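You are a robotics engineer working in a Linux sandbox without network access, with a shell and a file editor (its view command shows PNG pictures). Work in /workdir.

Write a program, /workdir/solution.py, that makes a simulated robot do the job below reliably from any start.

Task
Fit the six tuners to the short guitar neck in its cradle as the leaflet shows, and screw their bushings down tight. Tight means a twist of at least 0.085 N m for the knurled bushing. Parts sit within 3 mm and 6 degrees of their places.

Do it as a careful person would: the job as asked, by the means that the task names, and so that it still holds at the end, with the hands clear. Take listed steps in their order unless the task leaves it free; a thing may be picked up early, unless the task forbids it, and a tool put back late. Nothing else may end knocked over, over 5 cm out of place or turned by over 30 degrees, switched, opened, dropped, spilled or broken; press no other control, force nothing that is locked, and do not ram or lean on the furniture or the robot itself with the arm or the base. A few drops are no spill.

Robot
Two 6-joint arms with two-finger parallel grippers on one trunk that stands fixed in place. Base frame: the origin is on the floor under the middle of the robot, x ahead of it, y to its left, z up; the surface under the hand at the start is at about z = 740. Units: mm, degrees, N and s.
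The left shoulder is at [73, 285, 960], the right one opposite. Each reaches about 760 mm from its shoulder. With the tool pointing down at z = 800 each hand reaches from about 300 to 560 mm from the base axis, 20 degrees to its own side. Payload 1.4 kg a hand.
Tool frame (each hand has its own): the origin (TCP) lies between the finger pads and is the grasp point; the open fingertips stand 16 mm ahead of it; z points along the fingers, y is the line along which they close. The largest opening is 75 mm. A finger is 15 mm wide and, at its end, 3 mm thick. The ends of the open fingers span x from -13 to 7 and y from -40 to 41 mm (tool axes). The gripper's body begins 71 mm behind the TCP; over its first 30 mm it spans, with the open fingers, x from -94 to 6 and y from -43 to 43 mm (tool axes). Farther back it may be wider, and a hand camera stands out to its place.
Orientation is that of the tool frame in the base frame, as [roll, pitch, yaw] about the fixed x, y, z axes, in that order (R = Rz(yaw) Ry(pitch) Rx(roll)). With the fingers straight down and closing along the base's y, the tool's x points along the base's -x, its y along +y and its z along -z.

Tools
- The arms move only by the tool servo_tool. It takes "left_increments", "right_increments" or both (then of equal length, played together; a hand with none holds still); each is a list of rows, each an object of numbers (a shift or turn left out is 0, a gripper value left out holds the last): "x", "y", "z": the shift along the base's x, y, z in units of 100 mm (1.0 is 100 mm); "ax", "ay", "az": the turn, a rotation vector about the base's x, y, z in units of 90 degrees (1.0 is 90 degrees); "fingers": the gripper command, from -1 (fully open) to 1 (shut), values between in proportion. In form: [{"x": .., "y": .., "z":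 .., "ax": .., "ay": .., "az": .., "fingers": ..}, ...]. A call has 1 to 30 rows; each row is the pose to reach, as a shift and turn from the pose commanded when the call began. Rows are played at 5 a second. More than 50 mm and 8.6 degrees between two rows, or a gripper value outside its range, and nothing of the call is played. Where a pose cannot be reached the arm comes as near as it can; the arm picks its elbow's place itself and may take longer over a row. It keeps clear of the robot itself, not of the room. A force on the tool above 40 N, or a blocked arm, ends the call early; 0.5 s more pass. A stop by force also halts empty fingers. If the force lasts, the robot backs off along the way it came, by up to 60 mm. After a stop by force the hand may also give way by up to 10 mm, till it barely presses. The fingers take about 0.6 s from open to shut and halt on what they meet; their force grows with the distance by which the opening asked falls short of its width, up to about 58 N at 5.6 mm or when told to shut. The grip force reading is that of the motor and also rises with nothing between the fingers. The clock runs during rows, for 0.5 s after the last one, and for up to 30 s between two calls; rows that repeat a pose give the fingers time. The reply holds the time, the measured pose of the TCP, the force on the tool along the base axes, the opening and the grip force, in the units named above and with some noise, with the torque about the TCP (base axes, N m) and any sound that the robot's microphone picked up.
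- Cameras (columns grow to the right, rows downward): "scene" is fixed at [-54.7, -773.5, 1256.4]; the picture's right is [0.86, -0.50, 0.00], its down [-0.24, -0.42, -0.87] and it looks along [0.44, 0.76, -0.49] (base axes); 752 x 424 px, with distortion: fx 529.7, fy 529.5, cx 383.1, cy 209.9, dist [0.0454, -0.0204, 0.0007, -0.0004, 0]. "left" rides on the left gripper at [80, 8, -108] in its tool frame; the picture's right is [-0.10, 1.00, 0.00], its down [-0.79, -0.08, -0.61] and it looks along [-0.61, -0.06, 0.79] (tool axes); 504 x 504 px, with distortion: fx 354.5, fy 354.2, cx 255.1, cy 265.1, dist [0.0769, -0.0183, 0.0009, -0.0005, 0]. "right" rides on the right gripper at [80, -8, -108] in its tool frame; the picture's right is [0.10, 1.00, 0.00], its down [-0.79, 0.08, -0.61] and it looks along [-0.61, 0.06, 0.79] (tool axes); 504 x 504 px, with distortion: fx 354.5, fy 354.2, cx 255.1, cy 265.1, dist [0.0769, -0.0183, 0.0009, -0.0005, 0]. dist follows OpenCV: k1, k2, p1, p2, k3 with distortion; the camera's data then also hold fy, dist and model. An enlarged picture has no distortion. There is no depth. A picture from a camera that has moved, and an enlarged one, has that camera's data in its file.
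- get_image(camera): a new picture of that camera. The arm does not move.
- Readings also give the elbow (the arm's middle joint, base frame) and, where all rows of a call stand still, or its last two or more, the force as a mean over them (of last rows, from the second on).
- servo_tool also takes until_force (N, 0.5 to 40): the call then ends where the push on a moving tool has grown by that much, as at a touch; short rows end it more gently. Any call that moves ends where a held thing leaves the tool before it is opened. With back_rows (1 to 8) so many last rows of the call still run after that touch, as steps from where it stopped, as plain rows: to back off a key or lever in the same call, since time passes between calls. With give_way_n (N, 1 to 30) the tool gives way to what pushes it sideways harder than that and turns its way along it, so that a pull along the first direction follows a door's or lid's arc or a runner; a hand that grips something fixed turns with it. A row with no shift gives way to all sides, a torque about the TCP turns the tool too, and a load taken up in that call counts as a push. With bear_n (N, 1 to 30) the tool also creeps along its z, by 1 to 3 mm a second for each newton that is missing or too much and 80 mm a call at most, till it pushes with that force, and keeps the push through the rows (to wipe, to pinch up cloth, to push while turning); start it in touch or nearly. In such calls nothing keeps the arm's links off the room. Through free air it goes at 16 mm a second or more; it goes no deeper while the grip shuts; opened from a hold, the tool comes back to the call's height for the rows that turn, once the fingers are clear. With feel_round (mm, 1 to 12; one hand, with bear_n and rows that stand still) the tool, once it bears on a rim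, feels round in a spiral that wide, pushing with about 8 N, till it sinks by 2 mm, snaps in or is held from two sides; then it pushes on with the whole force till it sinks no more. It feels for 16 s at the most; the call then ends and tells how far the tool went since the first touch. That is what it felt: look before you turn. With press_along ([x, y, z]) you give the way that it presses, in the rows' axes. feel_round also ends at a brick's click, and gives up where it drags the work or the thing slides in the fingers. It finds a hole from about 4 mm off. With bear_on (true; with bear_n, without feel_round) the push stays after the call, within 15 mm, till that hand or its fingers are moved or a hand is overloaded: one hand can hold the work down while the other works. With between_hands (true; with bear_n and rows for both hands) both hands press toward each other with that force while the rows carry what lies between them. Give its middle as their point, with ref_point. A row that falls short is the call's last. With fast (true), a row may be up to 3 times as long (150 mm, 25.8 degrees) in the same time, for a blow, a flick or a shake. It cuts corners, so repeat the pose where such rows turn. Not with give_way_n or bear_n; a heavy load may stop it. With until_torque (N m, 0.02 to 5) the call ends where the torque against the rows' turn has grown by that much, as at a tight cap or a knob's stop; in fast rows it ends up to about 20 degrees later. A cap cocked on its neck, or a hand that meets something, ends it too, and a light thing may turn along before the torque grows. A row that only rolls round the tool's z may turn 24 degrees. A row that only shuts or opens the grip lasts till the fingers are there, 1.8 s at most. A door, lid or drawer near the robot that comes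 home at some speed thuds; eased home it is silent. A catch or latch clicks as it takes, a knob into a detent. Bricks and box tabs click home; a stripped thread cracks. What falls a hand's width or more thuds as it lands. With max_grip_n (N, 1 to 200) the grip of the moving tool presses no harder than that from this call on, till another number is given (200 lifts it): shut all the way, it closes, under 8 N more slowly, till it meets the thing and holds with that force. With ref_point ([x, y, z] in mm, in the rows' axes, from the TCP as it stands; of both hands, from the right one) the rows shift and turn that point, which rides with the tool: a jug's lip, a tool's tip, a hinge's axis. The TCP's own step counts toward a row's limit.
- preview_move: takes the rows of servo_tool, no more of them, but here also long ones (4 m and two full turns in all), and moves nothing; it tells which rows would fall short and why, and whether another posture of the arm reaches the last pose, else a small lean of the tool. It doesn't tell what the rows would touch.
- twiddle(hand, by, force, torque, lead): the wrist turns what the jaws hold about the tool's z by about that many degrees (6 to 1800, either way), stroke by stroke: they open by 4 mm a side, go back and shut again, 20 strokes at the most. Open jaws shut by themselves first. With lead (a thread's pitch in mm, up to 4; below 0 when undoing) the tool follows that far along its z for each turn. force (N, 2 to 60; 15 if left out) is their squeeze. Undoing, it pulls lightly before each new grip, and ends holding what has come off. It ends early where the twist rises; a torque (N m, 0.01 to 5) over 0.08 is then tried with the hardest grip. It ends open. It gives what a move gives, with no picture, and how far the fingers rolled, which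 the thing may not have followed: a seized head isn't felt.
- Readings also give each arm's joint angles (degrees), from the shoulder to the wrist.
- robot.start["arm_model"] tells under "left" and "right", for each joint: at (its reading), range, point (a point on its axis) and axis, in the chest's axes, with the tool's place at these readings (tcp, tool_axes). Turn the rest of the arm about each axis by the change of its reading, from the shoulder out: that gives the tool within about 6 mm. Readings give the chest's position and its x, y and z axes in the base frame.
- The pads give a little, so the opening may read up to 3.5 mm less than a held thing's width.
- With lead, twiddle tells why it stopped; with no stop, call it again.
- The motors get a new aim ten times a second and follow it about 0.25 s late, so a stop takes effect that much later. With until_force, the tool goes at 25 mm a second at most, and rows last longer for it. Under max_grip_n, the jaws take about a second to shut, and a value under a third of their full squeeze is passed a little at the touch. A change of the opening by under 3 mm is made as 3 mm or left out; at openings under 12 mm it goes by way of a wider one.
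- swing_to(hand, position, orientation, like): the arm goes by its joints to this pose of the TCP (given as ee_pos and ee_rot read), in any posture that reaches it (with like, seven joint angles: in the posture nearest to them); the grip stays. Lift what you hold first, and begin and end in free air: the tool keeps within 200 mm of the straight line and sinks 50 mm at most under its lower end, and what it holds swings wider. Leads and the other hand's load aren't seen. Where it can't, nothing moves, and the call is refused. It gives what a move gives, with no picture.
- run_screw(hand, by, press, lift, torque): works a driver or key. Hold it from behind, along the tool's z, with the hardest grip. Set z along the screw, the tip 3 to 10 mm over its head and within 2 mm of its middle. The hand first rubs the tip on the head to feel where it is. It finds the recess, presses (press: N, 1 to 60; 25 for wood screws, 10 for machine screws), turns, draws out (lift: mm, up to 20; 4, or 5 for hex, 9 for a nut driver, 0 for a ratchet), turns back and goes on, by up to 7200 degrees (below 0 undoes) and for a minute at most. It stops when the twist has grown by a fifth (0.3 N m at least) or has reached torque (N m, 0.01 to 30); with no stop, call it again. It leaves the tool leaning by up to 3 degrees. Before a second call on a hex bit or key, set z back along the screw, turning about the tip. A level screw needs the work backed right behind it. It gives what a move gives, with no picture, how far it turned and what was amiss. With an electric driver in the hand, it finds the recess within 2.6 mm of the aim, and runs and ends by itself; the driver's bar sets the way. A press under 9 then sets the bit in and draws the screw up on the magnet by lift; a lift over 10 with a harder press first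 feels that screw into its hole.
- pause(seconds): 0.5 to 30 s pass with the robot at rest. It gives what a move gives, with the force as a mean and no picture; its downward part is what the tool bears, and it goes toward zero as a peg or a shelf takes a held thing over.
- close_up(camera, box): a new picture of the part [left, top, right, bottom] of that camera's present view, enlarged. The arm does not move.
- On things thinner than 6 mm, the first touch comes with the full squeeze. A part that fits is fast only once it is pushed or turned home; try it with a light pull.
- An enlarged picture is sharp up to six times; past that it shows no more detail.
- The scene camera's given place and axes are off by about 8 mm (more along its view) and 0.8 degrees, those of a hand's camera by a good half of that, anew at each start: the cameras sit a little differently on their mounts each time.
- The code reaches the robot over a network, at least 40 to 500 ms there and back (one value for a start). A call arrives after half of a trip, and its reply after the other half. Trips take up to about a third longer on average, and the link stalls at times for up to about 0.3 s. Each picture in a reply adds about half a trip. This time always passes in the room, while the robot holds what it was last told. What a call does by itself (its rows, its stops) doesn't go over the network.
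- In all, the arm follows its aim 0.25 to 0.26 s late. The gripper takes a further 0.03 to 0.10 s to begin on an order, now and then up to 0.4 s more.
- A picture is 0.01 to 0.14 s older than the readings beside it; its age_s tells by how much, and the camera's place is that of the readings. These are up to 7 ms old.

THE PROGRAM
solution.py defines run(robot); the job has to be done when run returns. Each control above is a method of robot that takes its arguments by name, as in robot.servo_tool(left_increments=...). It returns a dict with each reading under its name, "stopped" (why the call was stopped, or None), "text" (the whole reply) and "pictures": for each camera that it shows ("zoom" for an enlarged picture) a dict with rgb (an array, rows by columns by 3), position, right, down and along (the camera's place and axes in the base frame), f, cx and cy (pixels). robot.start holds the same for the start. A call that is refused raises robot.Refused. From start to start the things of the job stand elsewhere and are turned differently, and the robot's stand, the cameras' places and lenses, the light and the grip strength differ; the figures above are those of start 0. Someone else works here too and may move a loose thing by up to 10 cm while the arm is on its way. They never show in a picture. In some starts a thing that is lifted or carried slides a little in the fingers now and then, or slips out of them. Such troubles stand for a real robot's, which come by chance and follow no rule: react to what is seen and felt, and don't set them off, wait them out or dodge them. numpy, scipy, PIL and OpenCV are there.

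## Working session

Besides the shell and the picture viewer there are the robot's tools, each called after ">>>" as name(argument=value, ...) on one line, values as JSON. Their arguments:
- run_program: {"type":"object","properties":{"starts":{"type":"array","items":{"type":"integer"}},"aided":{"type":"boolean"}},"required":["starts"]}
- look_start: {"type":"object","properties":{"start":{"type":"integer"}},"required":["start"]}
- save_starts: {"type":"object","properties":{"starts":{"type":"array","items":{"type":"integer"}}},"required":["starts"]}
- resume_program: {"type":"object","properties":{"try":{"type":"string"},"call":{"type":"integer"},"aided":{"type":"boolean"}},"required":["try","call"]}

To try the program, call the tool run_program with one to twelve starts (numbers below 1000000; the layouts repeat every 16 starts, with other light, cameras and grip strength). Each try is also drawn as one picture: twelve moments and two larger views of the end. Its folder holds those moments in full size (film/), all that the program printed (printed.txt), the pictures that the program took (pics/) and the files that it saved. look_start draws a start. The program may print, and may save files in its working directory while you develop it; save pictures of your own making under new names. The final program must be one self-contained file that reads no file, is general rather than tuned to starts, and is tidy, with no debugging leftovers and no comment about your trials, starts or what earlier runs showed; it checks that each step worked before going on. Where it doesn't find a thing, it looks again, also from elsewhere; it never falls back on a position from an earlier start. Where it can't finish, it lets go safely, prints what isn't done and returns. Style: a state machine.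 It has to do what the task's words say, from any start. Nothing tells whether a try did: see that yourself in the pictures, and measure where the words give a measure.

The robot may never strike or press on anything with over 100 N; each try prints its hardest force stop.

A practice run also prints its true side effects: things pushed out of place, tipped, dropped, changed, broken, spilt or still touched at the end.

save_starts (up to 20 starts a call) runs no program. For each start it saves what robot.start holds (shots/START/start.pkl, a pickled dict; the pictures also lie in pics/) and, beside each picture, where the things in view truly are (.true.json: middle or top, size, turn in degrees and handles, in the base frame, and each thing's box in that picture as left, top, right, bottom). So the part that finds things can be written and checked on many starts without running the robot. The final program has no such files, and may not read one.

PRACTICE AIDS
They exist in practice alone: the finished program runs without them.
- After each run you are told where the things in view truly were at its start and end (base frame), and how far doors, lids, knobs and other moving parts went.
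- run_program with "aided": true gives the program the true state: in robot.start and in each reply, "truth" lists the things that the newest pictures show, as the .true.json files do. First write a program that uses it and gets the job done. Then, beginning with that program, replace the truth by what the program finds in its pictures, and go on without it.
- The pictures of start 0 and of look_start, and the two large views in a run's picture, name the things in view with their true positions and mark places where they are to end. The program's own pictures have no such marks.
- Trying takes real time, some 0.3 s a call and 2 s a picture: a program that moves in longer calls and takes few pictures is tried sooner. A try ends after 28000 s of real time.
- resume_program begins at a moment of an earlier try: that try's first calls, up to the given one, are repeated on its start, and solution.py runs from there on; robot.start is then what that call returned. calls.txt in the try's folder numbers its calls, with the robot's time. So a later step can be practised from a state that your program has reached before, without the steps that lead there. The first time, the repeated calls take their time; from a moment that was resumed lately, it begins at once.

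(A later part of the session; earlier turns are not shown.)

```bash
cd /workdir; ls runs | tail -3; cat runs/03*_start0/printed.txt | cut -c1-220
```

```text
029_start0
030_start0
030_start5
cradle [ 333.54 -139.19  782.71] [-5.51 -4.4   1.23] 0.5316985398563567 [5 t=6 real=8 pics=1]
left 57 candidates
  fingers [ 2.14  1.78 -1.75 -0.82  0.33 -0.16] 0.8183206794375667
  0 [-58.  34.  80.  46.   1.   2.] pred err [-17.71  -0.64  12.47  -6.44  -2.91   0.13] sup 0.55 misfit max 0.7 [8 t=11 real=17 pics=3]
  fingers [ 0.44 -0.5  -0.53  0.1   0.12  0.24] 0.7997297356440829
  1 [-54.  24.  99.  22.   4. -37.] pred err [-3.8   0.29  1.88  0.42  0.56 -0.14] sup 0.56 misfit max 2.4 [11 t=16 real=20 pics=5]
  fingers [ 0.23 -0.35 -1.5  -0.37 -0.17 -0.39] 0.7389018418193529
  2 [-40.  29. 100.  25.  26. -97.] pred err [ 0.44  2.03 -2.48  0.97 -0.52  0.12] sup 0.65 misfit max 3.4 [14 t=19 real=23 pics=7]
  3 [-67.  28.  92.  35. -22. -92.] pred err [-0.97  0.93  1.2   0.13  0.66  0.1 ] sup 0.65 misfit max 4.6 [16 t=22 real=25 pics=8]
  4 [-61.  49.  61.  50. -15. -47.] pred err [-1.14 -1.04  2.01 -0.32  0.35 -0.13] sup 0.63 misfit max 5.9 [18 t=24 real=27 pics=9]
    again [ 0.63 -0.85 -0.08 -0.15 -0.12 -0.07] [-0.    0.    0.02  0.14 -0.01 -0.05]
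    again [ 0.65 -0.77 -0.09 -0.18 -0.11 -0.08] [-0.   -0.01  0.05 -0.04 -0.   -0.  ]
  5 [-63.  60.  40.  70. -20. -80.] pred err [-1.48  0.33 -0.05 -0.37  0.45 -0.2 ] sup 0.58 misfit max 6.3 [24 t=29 real=33 pics=12]
  6 [-73.  47.  61.  58. -21.  48.] pred err [-0.94 -1.52  1.38 -0.34  0.26  0.17] sup 0.51 misfit max 7.5 [26 t=33 real=35 pics=13]
  7 [-54.  49.  61.  50.  15.  46.] pred err [-1.3  -2.46 -0.82 -0.61 -0.13 -0.18] sup 0.59 misfit max 8.8 [28 t=35 real=37 pics=14]
    again [-0.1   0.31 -0.51  0.1   0.03  0.03] [ 0.01 -0.02 -0.01 -0.02  0.02  0.06]
    again [-0.85  1.14 -1.67  0.32  0.18  0.04] [-0.01 -0.   -0.35 -0.06 -0.   -0.01]
  8 [-53.  61.  39.  72.  19.  79.] pred err [ 2.46 -2.68  0.51 -0.38 -0.16  0.09] sup 0.59 misfit max 9.0 [34 t=40 real=42 pics=17]
  9 [-44.  51.  52.  63.  21. -48.] pred err [ 2.21 -0.25  0.28 -0.01  0.05  0.02] sup 0.57 misfit max 10.0 [36 t=43 real=45 pics=18]
  10 [-49.  30.  88.  39.  23.  93.] pred err [-0.5   0.76 -1.37  0.14 -0.13  0.14] sup 0.62 misfit max 10.1 [38 t=46 real=48 pics=19]
  11 [-69.  29.  90.  36. -13.  83.] pred err [ 1.36  1.66  1.82  0.44 -0.58  0.44] sup 0.54 misfit max 10.6 [40 t=48 real=50 pics=20]
left errors [-0.    1.55 -0.91  6.31  0.44  1.81  0.   -0.   -0.13  0.59  0.25  0.    0.   -0.   -4.   -1.38 -3.02 -2.59 -0.41  0.32  0.27] cradle [ 293.46 -111.24  770.6 ] -0.508830631092007 lag [0.08 0.4  0.53 0.9  0.5
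[ 6.69  2.95  2.99  0.96  2.94  2.13  7.09  4.47 10.06  6.85 10.58  5.4   5.43  2.79  8.25]
right 126 candidates
  fingers [ 1.94  2.31 -4.02 -0.07 -0.34  0.58] 0.8272303929654337
  0 [ 38.   9. 112.  54.  -1.  -8.] pred err [31.32 22.2   1.82  1.74 -3.02  1.24] sup 0.57 misfit max 10.6 [44 t=56 real=60 pics=22]
  fingers [ 0.4   0.28 -0.5  -0.19  0.2   0.15] 0.8359229766080097
  1 [ 41. -11. 134.  34.   4.  10.] pred err [-0.49  0.99 -0.26  0.02  0.24  0.06] sup 0.62 misfit max 10.6 [47 t=60 real=63 pics=24]
  fingers [ 0.2   1.51 -1.34 -0.45 -0.21  0.1 ] 0.7839473333123285
  2 [ 32. -22. 146.  28. -12. -67.] pred err [-1.49  2.1   0.62  0.34  0.17  0.02] sup 0.66 misfit max 10.6 [50 t=63 real=66 pics=26]
  3 [  8. -20. 152.  26. -25.  92.] pred err [-2.28  1.18 -0.98 -0.28 -0.1   0.02] sup 0.68 misfit max 10.6 [52 t=69 real=70 pics=27]
  4 [  3.   6. 129.  43. -31.  53.] pred err [-0.54 -0.17 -1.32  0.1  -0.12  0.17] sup 0.63 misfit max 10.6 [54 t=71 real=72 pics=28]
    again [ 0.01  0.14  0.07  0.04 -0.08 -0.01] [-0.   -0.   -0.    0.02  0.02  0.02]
    again [ 0.04  0.16  0.13  0.03 -0.05  0.01] [-0.    0.02 -0.03  0.01  0.    0.  ]
  5 [ 12.  34.  90.  75. -22.  78.] pred err [-3.59 -0.75  1.64  0.54  0.12  0.07] sup 0.71 misfit max 10.6 [60 t=76 real=77 pics=31]
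  6 [ 20.  26.  95.  69. -24. -76.] pred err [-0.53  1.16 -0.3   0.87  0.09  0.06] sup 0.64 misfit max 10.6 [62 t=80 real=81 pics=32]
  7 [ 68.  30.  98.  65.  28. -22.] pred err [1.68 3.47 2.74 0.71 0.76 0.13] sup 0.72 misfit max 10.8 [64 t=83 real=84 pics=33]
    again [ 0.06  0.03 -0.02  0.03 -0.01 -0.  ] [ 0.   -0.01  0.01 -0.02  0.01 -0.01]
    again [ 0.1   0.06 -0.03  0.03 -0.01 -0.01] [ 0. -0.  0. -0.  0. -0.]
  8 [ 75.  10. 125.  44.  33. -50.] pred err [0.23 4.68 1.3  0.92 1.16 0.21] sup 0.65 misfit max 13.2 [70 t=88 real=90 pics=36]
  9 [ 72. -15. 149.  26.  28. -87.] pred err [ 1.75  0.96  1.22  0.34  0.55 -0.2 ] sup 0.60 misfit max 11.8 [72 t=90 real=93 pics=37]
  10 [ 57. -17. 142.  35.  23.  94.] pred err [-1.24  1.07 -0.65  0.75  0.84  0.5 ] sup 0.64 misfit max 11.5 [74 t=96 real=98 pics=38]
  11 [ 46.  17. 113.  54.  19. 107.] pred err [-0.69 -0.61 -0.53  0.49  0.66  0.45] sup 0.58 misfit max 12.7 [76 t=98 real=101 pics=39]
right errors [-0.44 -0.26  0.56  2.78 -0.54  0.02  0.    0.05 -0.05  0.85  0.06  0.   -2.89 -2.7  -3.28  2.83 -0.93 -4.34 -0.53 -0.04  0.22] cradle [ 301.03 -105.65  770.6 ] 0.15091040584187465 lag [0.06 0.17 0.14 0.5  0
[ 6.64  2.88  3.    0.97  2.92  2.13  7.18  4.15  9.43  6.56 10.59  6.26  5.87  2.66  8.12  7.19  2.2   5.38  2.67  5.36  3.61  1.25  3.62  3.17  8.79  8.54 12.67  8.8   6.27  8.23]
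frame offset [-15.97  -0.65   0.  ]
no view [ 361.03 -305.65  740.  ]
no view [ 451.03 -105.65  740.  ]
no view [451.03  94.35 740.  ]
view [191.03  94.35 802.  ] right [ 58.  23.  87.  64. -14. 103.] cost 0.5 [77 t=101 real=104 pics=39]
view [ 191.03 -105.65  802.  ] right [ 50.  -8. 118.  68.   1.  79.] cost 0.4 [79 t=103 real=107 pics=40]
view [511.03 -55.65 802.  ] right [  9.  43.  62.  65. -29. 101.] cost 0.7 [87 t=108 real=115 pics=47]
view [ 511.03 -245.65  802.  ] right [ 5. 44. 49. 84.  1. 94.] cost 0.3 [90 t=110 real=118 pics=49]
view [ 641.03 -325.65  802.  ] right [-18.  70.  24.  73. -29. 104.] cost 1.0 [98 t=114 real=125 pics=56]
view [ 551.03 -435.65  802.  ] right [-26.  45.  51.  77. -14. 109.] cost 0.5 [102 t=116 real=129 pics=59]
view [ 361.03 -455.65  802.  ] right [-55.  27.  88.  75. -27.  62.] cost 0.5 [105 t=119 real=131 pics=61]
view [ 191.03 -455.65  802.  ] right [-76.  24.  95.  85. -14.  25.] cost 0.3 [108 t=121 real=134 pics=63]
view [ 191.03 -275.65  802.  ] right [-50.  -5. 130.  77. -19.  36.] cost 0.5 [111 t=124 real=136 pics=65]
12 parts [2, 1, 2, 2, 3, 2, 2, 2, 2, 2, 3, 2] [119 t=124 real=141 pics=73]
```

```bash
cd /workdir && ls && wc -l src/*.py dev/*.py solution.py
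```

```text
build
dev
pics
runs
shots
solution.py
src
start0
tmp
   110 src/1_geometry.py
   118 src/2_arm.py
   238 src/3_vision.py
   139 src/4_models.py
   207 src/5_motion.py
    61 src/6_finding.py
     5 dev/build.py
    24 dev/data.py
    37 dev/dv.py
    27 dev/e1.py
    26 dev/e2.py
    12 dev/e3.py
    14 dev/e4.py
    38 dev/e5.py
     8 dev/e6.py
    71 dev/edge.py
    32 dev/kin.py
    13 dev/layouts.py
    15 dev/mont.py
   214 dev/mot.py
     8 dev/plot.py
    19 dev/rect.py
    11 dev/rect2.py
    16 dev/rv.py
    39 dev/sfit.py
    26 dev/sfm1.py
    77 dev/sfm2.py
    39 dev/sfm3.py
    31 dev/shapes.py
    21 dev/t1.py
    16 dev/t2.py
    14 dev/t3.py
    11 dev/t4.py
    19 dev/t5.py
    11 dev/t6.py
    12 dev/t7.py
     8 dev/u1.py
    20 dev/u2.py
    22 dev/u3.py
    19 dev/u4.py
    16 dev/u5.py
   205 dev/vis.py
    89 dev/xlib.py
    43 dev/xp.py
    87 solution.py
  2288 total
```

```bash
cd /workdir && cat src/1_geometry.py src/2_arm.py src/3_vision.py
```

```text
"""Fits six tuners to a short guitar neck in its cradle and screws their bushings tight.

Lengths are in mm, angles in degrees, poses are 4 x 4 matrices in the base frame. The arms are
calibrated against the cradle's blue block, things are located by fitting the edges of their
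shapes to the hand cameras' pictures, and a state machine (Job) works through the leaflet.
"""
from collections import namedtuple
from functools import lru_cache

import cv2
import numpy as np
from scipy.spatial import ConvexHull
from scipy.spatial.transform import Rotation

X, Y, Z = np.eye(3)
DOWN = np.diag([-1.0, 1.0, -1.0])
TABLE = 740.0


class Trouble(Exception):
    """A step did not work out; the job looks again and goes on from what it finds."""


# ---------------------------------------------------------------- poses

def turn(vector):
    """Rotation matrices for rotation vectors."""
    v = np.radians(np.asarray(vector, float))
    return Rotation.from_rotvec(v.reshape(-1, 3)).as_matrix().reshape(v.shape[:-1] + (3, 3))


def about(axis, degrees):
    return turn(np.multiply.outer(degrees, axis))


def turn_of(matrix):
    return Rotation.from_matrix(matrix).as_rotvec(degrees=True)


def pose(position=(0, 0, 0), rotation=np.eye(3)):
    position, rotation = np.asarray(position, float), np.asarray(rotation, float)
    out = np.zeros(np.broadcast_shapes(position.shape[:-1], rotation.shape[:-2]) + (4, 4))
    out[..., :3, :3], out[..., :3, 3], out[..., 3, 3] = rotation, position, 1
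    return out


def inv(T):
    return np.linalg.inv(T)


def apply(T, points):
    points = np.asarray(points, float)
    if points.ndim == 1:
        return T[..., :3, :3] @ points + T[..., :3, 3]
    return points @ np.swapaxes(T[..., :3, :3], -1, -2) + T[..., None, :3, 3]


def shifted(T, shift):
    return pose(shift) @ T


def raised(T, height):
    return shifted(T, np.multiply.outer(height, Z))


def nudged(T, step):
    return pose(T[..., :3, 3] + step[..., :3], turn(step[..., 3:]) @ T[..., :3, :3])


def gap(A, B):
    """The shift and turn that lead from pose A to pose B."""
    rotation = B[..., :3, :3] @ np.swapaxes(A[..., :3, :3], -1, -2)
    return np.concatenate([B[..., :3, 3] - A[..., :3, 3], turn_of(rotation)], -1)


def length(v):
    return np.linalg.norm(v, axis=-1)


def unit(v):
    return v / np.maximum(length(v), 1e-9)[..., None]


def angle(a, b):
    return np.degrees(np.arccos(np.clip((unit(a) * unit(b)).sum(-1), -1, 1)))


def bearing(v):
    return np.degrees(np.arctan2(v[..., 1], v[..., 0]))


def tilt(T):
    return angle(T[..., :3, 2], Z)


def hand(yaw=0, lean=0, roll=0):
    """The tool's rotation: fingers down, leaning forward about the line along which they close."""
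    return about(Z, yaw) @ about(Y, -np.asarray(lean)) @ about(X, roll) @ DOWN


def combinations(*values):
    """One flat array for each list of values, holding every combination."""
    return [column.ravel() for column in np.meshgrid(*values, indexing="ij")]


def grid(reach, step, axes=(X, Y)):
    counts = np.round(np.broadcast_to(reach, len(axes)) / step)
    return np.transpose(combinations(*[np.arange(-n, n + 1) * step for n in counts])) @ np.array(axes)


# ---------------------------------------------------------------- arms

ARM_BASE = {"left": np.array([60.0, 300.0, 960.0]), "right": np.array([60.0, -300.0, 960.0])}
JOINT_LOW = np.array([-148, -88, 20, -88, -88, -118.0])
JOINT_HIGH = np.array([148, 118, 175, 88, 88, 118.0])
WRIST_TO_TCP = np.array([44, 0, 166.3])
FRICTION_LAG = np.array([0.12, 0.33, 0.28, 0.7, 0.48, 0.65])
BACKLASH = 0.09
OPEN = 75.0
# Likely size of an arm's errors: joint offsets, sag per N m, shift of the arm, shift and turn of its camera.
ERROR_SPREAD = np.r_[2, 2.5, 2.5, 4, 3, 3, 0.1, 0.4, 0.6, 3, 4, 1, 15, 15, 15, 4, 4, 4, 0.6, 0.6, 0.6]


def chain(side, q):
    """Joint origins, joint axes and tool pose for joint angles q."""
    q = np.asarray(q, float)
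    R1 = about(Z, q[..., 0])
    R2 = R1 @ about(Y, q[..., 1])
    R3 = R2 @ about(Y, q[..., 2] - 90)
    R4 = R3 @ about(Y, q[..., 3] - 90)
    R5 = R4 @ about(X, -q[..., 4])
    R6 = R5 @ about(Z, -q[..., 5]) @ DOWN
    shoulder = ARM_BASE[side] + R1 @ [20, 0, 0]
    elbow = shoulder + R2 @ [0, 0, 264]
    knuckle = elbow + R3 @ [245, 0, 60]
    wrist = knuckle + R4 @ [0, 0, -74]
    origins = np.stack([np.broadcast_to(ARM_BASE[side], wrist.shape), shoulder, elbow, knuckle, wrist, wrist], -2)
    axes = np.stack([R1[..., 2], R1[..., 1], R1[..., 1], R1[..., 1], -R4[..., 0], -R5[..., 2]], -2)
    return origins, axes, pose(wrist + R6 @ WRIST_TO_TCP, R6)


def forward(side, q):
    return chain(side, q)[2]


def inverse(side, T):
    """Joint angles for tool poses; where the arm is too short, its elbow comes out straight."""
    R = T[..., :3, :3]
    wrist = T[..., :3, 3] - R @ WRIST_TO_TCP - ARM_BASE[side]
    q1 = bearing(wrist)
    M = about(Z, -q1) @ R @ DOWN
    pitch = np.arctan2(M[..., 0, 2], M[..., 2, 2])
    u = np.hypot(wrist[..., 0], wrist[..., 1]) - 20 + 74 * np.sin(pitch)
    v = wrist[..., 2] + 74 * np.cos(pitch)
    forearm = np.hypot(245, 60)
    bend = np.arccos(np.clip((u * u + v * v - 264 ** 2 - forearm ** 2) / (2 * 264 * forearm), -1, 1))
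    q2 = np.arctan2(u, v) - np.arctan2(forearm * np.sin(bend), 264 + forearm * np.cos(bend))
    q3 = bend + np.arctan2(60, 245)
    q5, q6 = np.arcsin(np.clip(M[..., 1, 2], -1, 1)), -np.arctan2(M[..., 1, 0], M[..., 1, 1])
    return np.stack([q1, *np.degrees([q2, q3, pitch + np.pi - q2 - q3, q5, q6])], -1)


def gravity(side, q):
    """Torque of the arm's own weight on each joint, N m."""
    origins, axes, tool = chain(side, q)
    links = (origins[..., 1:4, :] + origins[..., 2:5, :]) / 2
    wrist_and_hand = origins[..., 4:, :] + np.array([[20], [80]]) * tool[..., None, :3, 2]
    weights = np.triu(np.ones((6, 5)), -1) * np.array([1.4, 1.0, 0.45, 0.4, 0.6]) * 9.81e-3
    levers = weights @ np.concatenate([links, wrist_and_hand], -2) - weights.sum(1)[:, None] * origins
    return (np.cross(levers, -Z) * axes).sum(-1)


def camera_pose(picture):
    u, _, v = np.linalg.svd(np.transpose([picture["right"], picture["down"], picture["along"]]))
    return pose(picture["position"], u @ v)


class ArmModel:
    """One arm's readings, and the errors that lie between them and where the tool really is."""

    def __init__(self, side, start):
        self.side = side
        self.errors, self.slack = np.zeros(len(ERROR_SPREAD)), np.zeros(6)
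        self.given_mount = inv(self.read_pose(start)) @ camera_pose(start["pictures"][side])
        self.q = inverse(side, self.read_pose(start))
        self.note(start)

    def read_pose(self, reply):
        rotation = Rotation.from_euler("xyz", reply[self.side + "_ee_rot"], degrees=True)
        return pose(reply[self.side + "_ee_pos"], rotation.as_matrix())

    def note(self, reply):
        self.note_pose(self.read_pose(reply))
        self.width = reply[self.side + "_gripper_width"]
        self.force = np.array(reply.get(self.side + "_mean force", reply[self.side + "_wrist_force"]))
        self.torque = np.array(reply[self.side + "_wrist_torque"])

    def note_pose(self, T):
        q = inverse(self.side, T)
        self.slack = np.clip(self.slack + (q - self.q) / 0.15, -1, 1)
        self.q = q

    def bent(self, q):
        return self.errors[:6] + self.errors[6:12] * gravity(self.side, q)

    def tool_at(self, q, slack=0):
        return shifted(forward(self.side, q + self.bent(q) - BACKLASH * slack), self.errors[12:15])

    def tool(self):
        return self.tool_at(self.q, self.slack)

    def mount(self):
        return nudged(self.given_mount, self.errors[15:])

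    def joints(self, T):
        """The joint readings at which the tool really has the given poses."""
        q = inverse(self.side, shifted(T, -self.errors[12:15]))
        straight = q[..., 2] < JOINT_LOW[2]
        q = q - self.bent(q - self.bent(q))
        q[..., 2] = np.where(straight, 0, q[..., 2])
        return q

    def margin(self, T):
        """How far the joints stay from their limits at the given poses; below zero where out of reach."""
        q = self.joints(T)
        return np.minimum(q - JOINT_LOW, JOINT_HIGH - q).min(-1)


# ---------------------------------------------------------------- shapes in pictures

# Colours by which a solid stands out from what lies behind its outline.
BRIGHT, BLUE, WARM = unit(np.array([[1, 1, 1], [0, 0, 1], [1, 0, -1.0]]))
COLD = unit(np.array([-1, -0.3, 0.3]))
ANY = np.zeros(3)


def box(low, high):
    return np.transpose(combinations(*zip(low, high))).astype(float)


def lathe(*rings, sides=24):
    """Corners of a solid turned round z, from (radius, height) rings."""
    a = np.arange(sides) * 2 * np.pi / sides
    return np.vstack([np.c_[r * np.cos(a), r * np.sin(a), np.full(sides, z)] for r, z in rings])


def slab(outline, *levels):
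    """Corners of a flat solid, from its outline and (inset, height) levels."""
    outline = np.array(outline, float)
    middle, half = (outline.max(0) + outline.min(0)) / 2, np.ptp(outline, axis=0) / 2
    return np.vstack([np.c_[middle + (outline - middle) * (1 - inset / half), np.full(len(outline), z)]
                      for inset, z in levels])


def rounded(low, high, radius):
    a = np.radians([0, 30, 60, 90])
    arc = radius * (np.c_[np.cos(a), np.sin(a)] - 1)
    return np.vstack([arc * sign + np.where(sign > 0, high, low) for sign in box((-1, -1), (1, 1))])


def edge(a, b, n1, n2, colour, sharp, spacing):
    """Samples along the edge from a to b between two faces with the normals n1 and n2."""
    size = length(b - a)
    count = max(1, round(size / spacing))
    points = a + np.outer((np.arange(count) + 0.5) / count, b - a)
    return np.c_[points, np.tile(np.r_[(b - a) / size, n1, n2, colour, sharp, size / count / spacing], (count, 1))]


def rim(centre, radius, up, colour):
    """Edge samples round the mouth of a hole."""
    corners = lathe((radius, 0))
    return [edge(centre + a, centre + b, up * Z, -unit(a + b), colour, True, 1.0)
            for a, b in zip(corners, np.roll(corners, 1, 0))]


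class Shape:
    """Convex solids, each given as (corners, colour), with samples along their edges.

    The edges of a solid whose colour is None are not looked for; marks are further edges."""

    def __init__(self, solids, spacing=1.0, marks=(), matte=True):
        self.matte = matte
        self.solids = [corners for corners, _ in solids]
        self.corners = np.vstack(self.solids)
        self.planes, rows = [], [np.zeros((0, 17))]
        for corners, colour in solids:
            hull = ConvexHull(corners)
            self.planes.append(np.unique(hull.equations.round(6), axis=0))
            for face, k in np.ndindex(hull.neighbors.shape):
                other = hull.neighbors[face, k]
                n1, n2 = hull.equations[[face, other], :3]
                if colour is not None and face < other and n1 @ n2 < 0.99999:
                    a, b = hull.points[np.delete(hull.simplices[face], k)]
                    rows.append(edge(a, b, n1, n2, colour, n1 @ n2 < 0.84, spacing))
        rows = np.vstack(rows)
        aside = 0.1 * (rows[:, 6:9] - rows[:, 9:12])
        flush = np.maximum(self.depth(rows[:, :3] + aside), self.depth(rows[:, :3] - aside)) > 0.05
        rows = np.vstack([rows[~flush], *marks])
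        self.point, self.along, self.n1, self.n2, self.colour = np.split(rows[:, :15], 5, axis=1)
        self.sharp, self.weight = rows[:, 15] > 0, rows[:, 16]

    def depth(self, points):
        """How far points lie inside the shape; below zero outside it."""
        return np.max([-(points @ planes[:, :3].T + planes[:, 3]).max(-1) for planes in self.planes], axis=0)

    def hides(self, points, eye, grown=-0.05):
        hidden = np.zeros(len(points), bool)
        for planes in self.planes:
            here = points @ planes[:, :3].T + planes[:, 3] - grown
            there = planes[:, :3] @ eye + planes[:, 3] - grown
            cross = here / np.where(here == there, 1e-9, here - there)
            enter, leave = np.where(here > 0, cross, 0).max(1), np.where(there > 0, cross, 1).min(1)
            hidden |= (enter < leave) & ~((here > 0) & (there > 0)).any(1)
        return hidden


class View:
    """An undistorted picture from a hand's camera. Screens are the things that stand in its way."""

    def __init__(self, picture, arm):
        self.rgb = picture["rgb"]
        self.f, self.centre = picture["f"], np.array([picture["cx"], picture["cy"]])
        self.size = np.array(self.rgb.shape[1::-1])
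        self.image = cv2.GaussianBlur(np.sqrt(self.rgb.astype(np.float32)), (0, 0), 0.8)
        self.arm, self.q, self.slack, self.width, self.tool = arm, arm.q, arm.slack, arm.width, arm.tool()
        self.camera = self.tool @ arm.mount()
        self.eye = self.camera[:3, 3]
        self.screens = [(gripper(round(self.width * 2) / 2), self.tool)]

    @property
    def open(self):
        """The pixels that the screens leave open."""
        return ~self.covered(self.screens, 3)

    def covered(self, things, margin):
        mask = np.zeros(self.rgb.shape[:2], np.uint8)
        for shape, T in things:
            for solid in shape.solids:
                corners = apply(T, solid[:, None] + margin * box((-1, -1, -1), (1, 1, 1))).reshape(-1, 3)
                pixels = np.clip(self.project(corners), -3e4, 3e4)
                cv2.fillConvexPoly(mask, cv2.convexHull(np.int32(pixels)), 1)
        return mask > 0

    def project(self, points):
        c = (points - self.eye) @ self.camera[:3, :3]
        return self.centre + self.f * c[..., :2] / np.maximum(c[..., 2:], 1)

    def rays(self, pixels):
        flat = (pixels - self.centre) / self.f
        return unit(np.concatenate([flat, np.ones_like(flat[..., :1])], -1) @ self.camera[:3, :3].T)

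    def at_height(self, pixels, z):
        rays = self.rays(pixels)
        return self.eye + rays * (z - self.eye[2]) / np.minimum(rays[..., 2:], -1e-3)

    def scale(self, point):
        """Pixels per millimetre at a point."""
        return self.f / np.maximum((point - self.eye) @ self.camera[:3, 2], 1)

    def shows(self, points, grown=0.8):
        pixels = self.project(points)
        seen = ((pixels > 4) & (pixels < self.size - 4)).all(-1)
        for shape, T in self.screens:
            back = inv(T)
            seen[seen] = ~shape.hides(apply(back, points[seen]), apply(back, self.eye), grown)
        return seen

    def edges(self, shape, T):
        """The visible edge samples of a shape: indices, pixels, normals and the colour step along them."""
        eye = apply(inv(T), self.eye)
        sight = unit(eye - shape.point)
        f1, f2 = (shape.n1 * sight).sum(1), (shape.n2 * sight).sum(1)
        outline = (f1 > 0) != (f2 > 0)
        index = np.flatnonzero(outline | shape.sharp & (f1 > 0.1) & (f2 > 0.1))
        index = index[~shape.hides(shape.point[index], eye)]
        index = index[self.shows(apply(T, shape.point[index]))]
        point, n1, n2, outline = shape.point[index], shape.n1[index], shape.n2[index], outline[index, None]
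        pixels = self.project(apply(T, point))
        normal = unit(self.project(apply(T, point + 0.1 * shape.along[index])) - pixels)[:, ::-1] * [1, -1]
        outward = self.project(apply(T, point + 0.1 * np.where(outline, n1 + n2, n2 - n1))) - pixels
        normal *= np.where((normal * outward).sum(1) < 0, -1, 1)[:, None]
        rise = (n2 - n1) @ T[2, :3]
        shading = np.sign(rise) * (np.abs(rise) > 0.5) * shape.colour[index].any(1) * shape.matte
        return index, pixels, normal, np.where(outline, -shape.colour[index], np.outer(shading, BRIGHT))

    def sample(self, pixels):
        pixels = pixels.astype(np.float32)
        return cv2.remap(self.image, pixels[..., 0], pixels[..., 1], cv2.INTER_LINEAR, borderMode=cv2.BORDER_REPLICATE)

    def seek(self, pixels, normal, colour, reach):
        """The offset along each normal at which the expected colour step is found, and its strength."""
        step = max(reach / 12, 0.5)
        half = max(1, round(1.2 / step))
        count = np.ceil(reach / step) + half + 1
        t = np.arange(-count, count + 1) * step
        line = pixels[:, None] + t[:, None] * normal[:, None]
        along = normal[:, None, ::-1] * [1, -1]
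        profile = sum(self.sample(line + k * along) for k in (-2, 0, 2)) / 3
        power, t = step_strength(profile[:, 2 * half:] - profile[:, :-2 * half], colour), t[half + 1:-half - 1]
        a, b, c = power[:, :-2], power[:, 1:-1], power[:, 2:]
        merit = np.where((b >= a) & (b >= c), b * np.exp(-(t / reach) ** 2), 0)
        pick = np.arange(len(pixels)), merit.argmax(1)
        offset = t[pick[1]] + step / 2 * (a - c)[pick] / np.minimum((a - 2 * b + c)[pick], -1e-6)
        return offset, np.where(merit[pick] > 0, b[pick], 0)

    def support(self, shape, T, shifts, slack):
        """For each shift of a pose, how much of the shape's edges the picture bears out, and of how much."""
        index, pixels, normal, colour = self.edges(shape, T)
        if len(index) == 0:
            return np.zeros(len(shifts)), 0.0
        middle = apply(T, shape.point[index].mean(0))
        spots = pixels[:, None] + (self.project(middle + shifts) - self.project(middle))
        across = normal[:, None] * max(slack * self.scale(middle), 1.0)
        power = step_strength(self.sample(spots + across) - self.sample(spots - across), colour)
        weight = shape.weight[index] * np.where(colour.any(1), 1, 0.6)
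        return weight @ np.tanh(power / 0.8), weight.sum()


def step_strength(change, colour):
    return np.where(colour.any(1)[:, None], np.einsum("nsc,nc->ns", change, colour), length(change) - 0.2)


def support(shape, T, views, shifts=np.zeros((1, 3)), slack=0.35):
    """The share of a shape's edges that the views bear out, for each shift of its pose."""
    found, sought = zip(*[view.support(shape, T, shifts, slack) for view in views])
    return np.sum(found, axis=0) / (sum(sought) + 5)


def search(shape, poses, views, shifts, slack=0.35):
    """Each pose under the shift that suits the views best, the best supported first."""
    scores = np.array([support(shape, T, views, shifts, slack) for T in poses])
    return [shifted(poses[i], shifts[scores[i].argmax()]) for i in np.argsort(-scores.max(1))]


Fit = namedtuple("Fit", "pose support certainty")


def fit(shape, T, views, spread, reaches, prior=None, axes=np.eye(3)):
    """Moves pose T till the shape's edges lie on those in the views.

    spread tells how far it may lie from the prior, as shifts along and turns about the given axes;
    reaches are the widths within which the edges are sought, round by round."""
    prior = T if prior is None else prior
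    stiffness = np.kron(np.eye(2), axes.T) / np.reshape(spread, (6, 1))
    stiffness = stiffness.T @ stiffness
    for reach in reaches:
        slopes, misses, trust = [np.zeros((0, 6))], [np.zeros(0)], [np.zeros(0)]
        for view in views:
            index, pixels, normal, colour = view.edges(shape, T)
            if len(index):
                scale = view.scale(T[:3, 3])
                offset, strength = view.seek(pixels, normal, colour, max(reach * scale, 1.2))
                moves = view.project(apply(nudged(T, 0.01 * np.eye(6)), shape.point[index])) - pixels
                slopes.append((moves * normal).sum(2).T / 0.01 / scale)
                misses.append(offset / scale)
                trust.append(np.clip(strength / 0.8, 0, 1) ** 2 * shape.weight[index] * np.where(colour.any(1), 1, 0.4))
        J, miss, trust = np.vstack(slopes), np.concatenate(misses), np.concatenate(trust)
        step = np.zeros(6)
        for _ in range(4):
            w = trust / (reach ** 2 + 9 * (miss - J @ step) ** 2)
            certainty = J.T * w @ J
            step = np.linalg.solve(certainty + stiffness, J.T * w @ miss + stiffness @ gap(T, prior))
        T = nudged(T, step)
    return Fit(T, support(shape, T, views)[0], certainty)
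```

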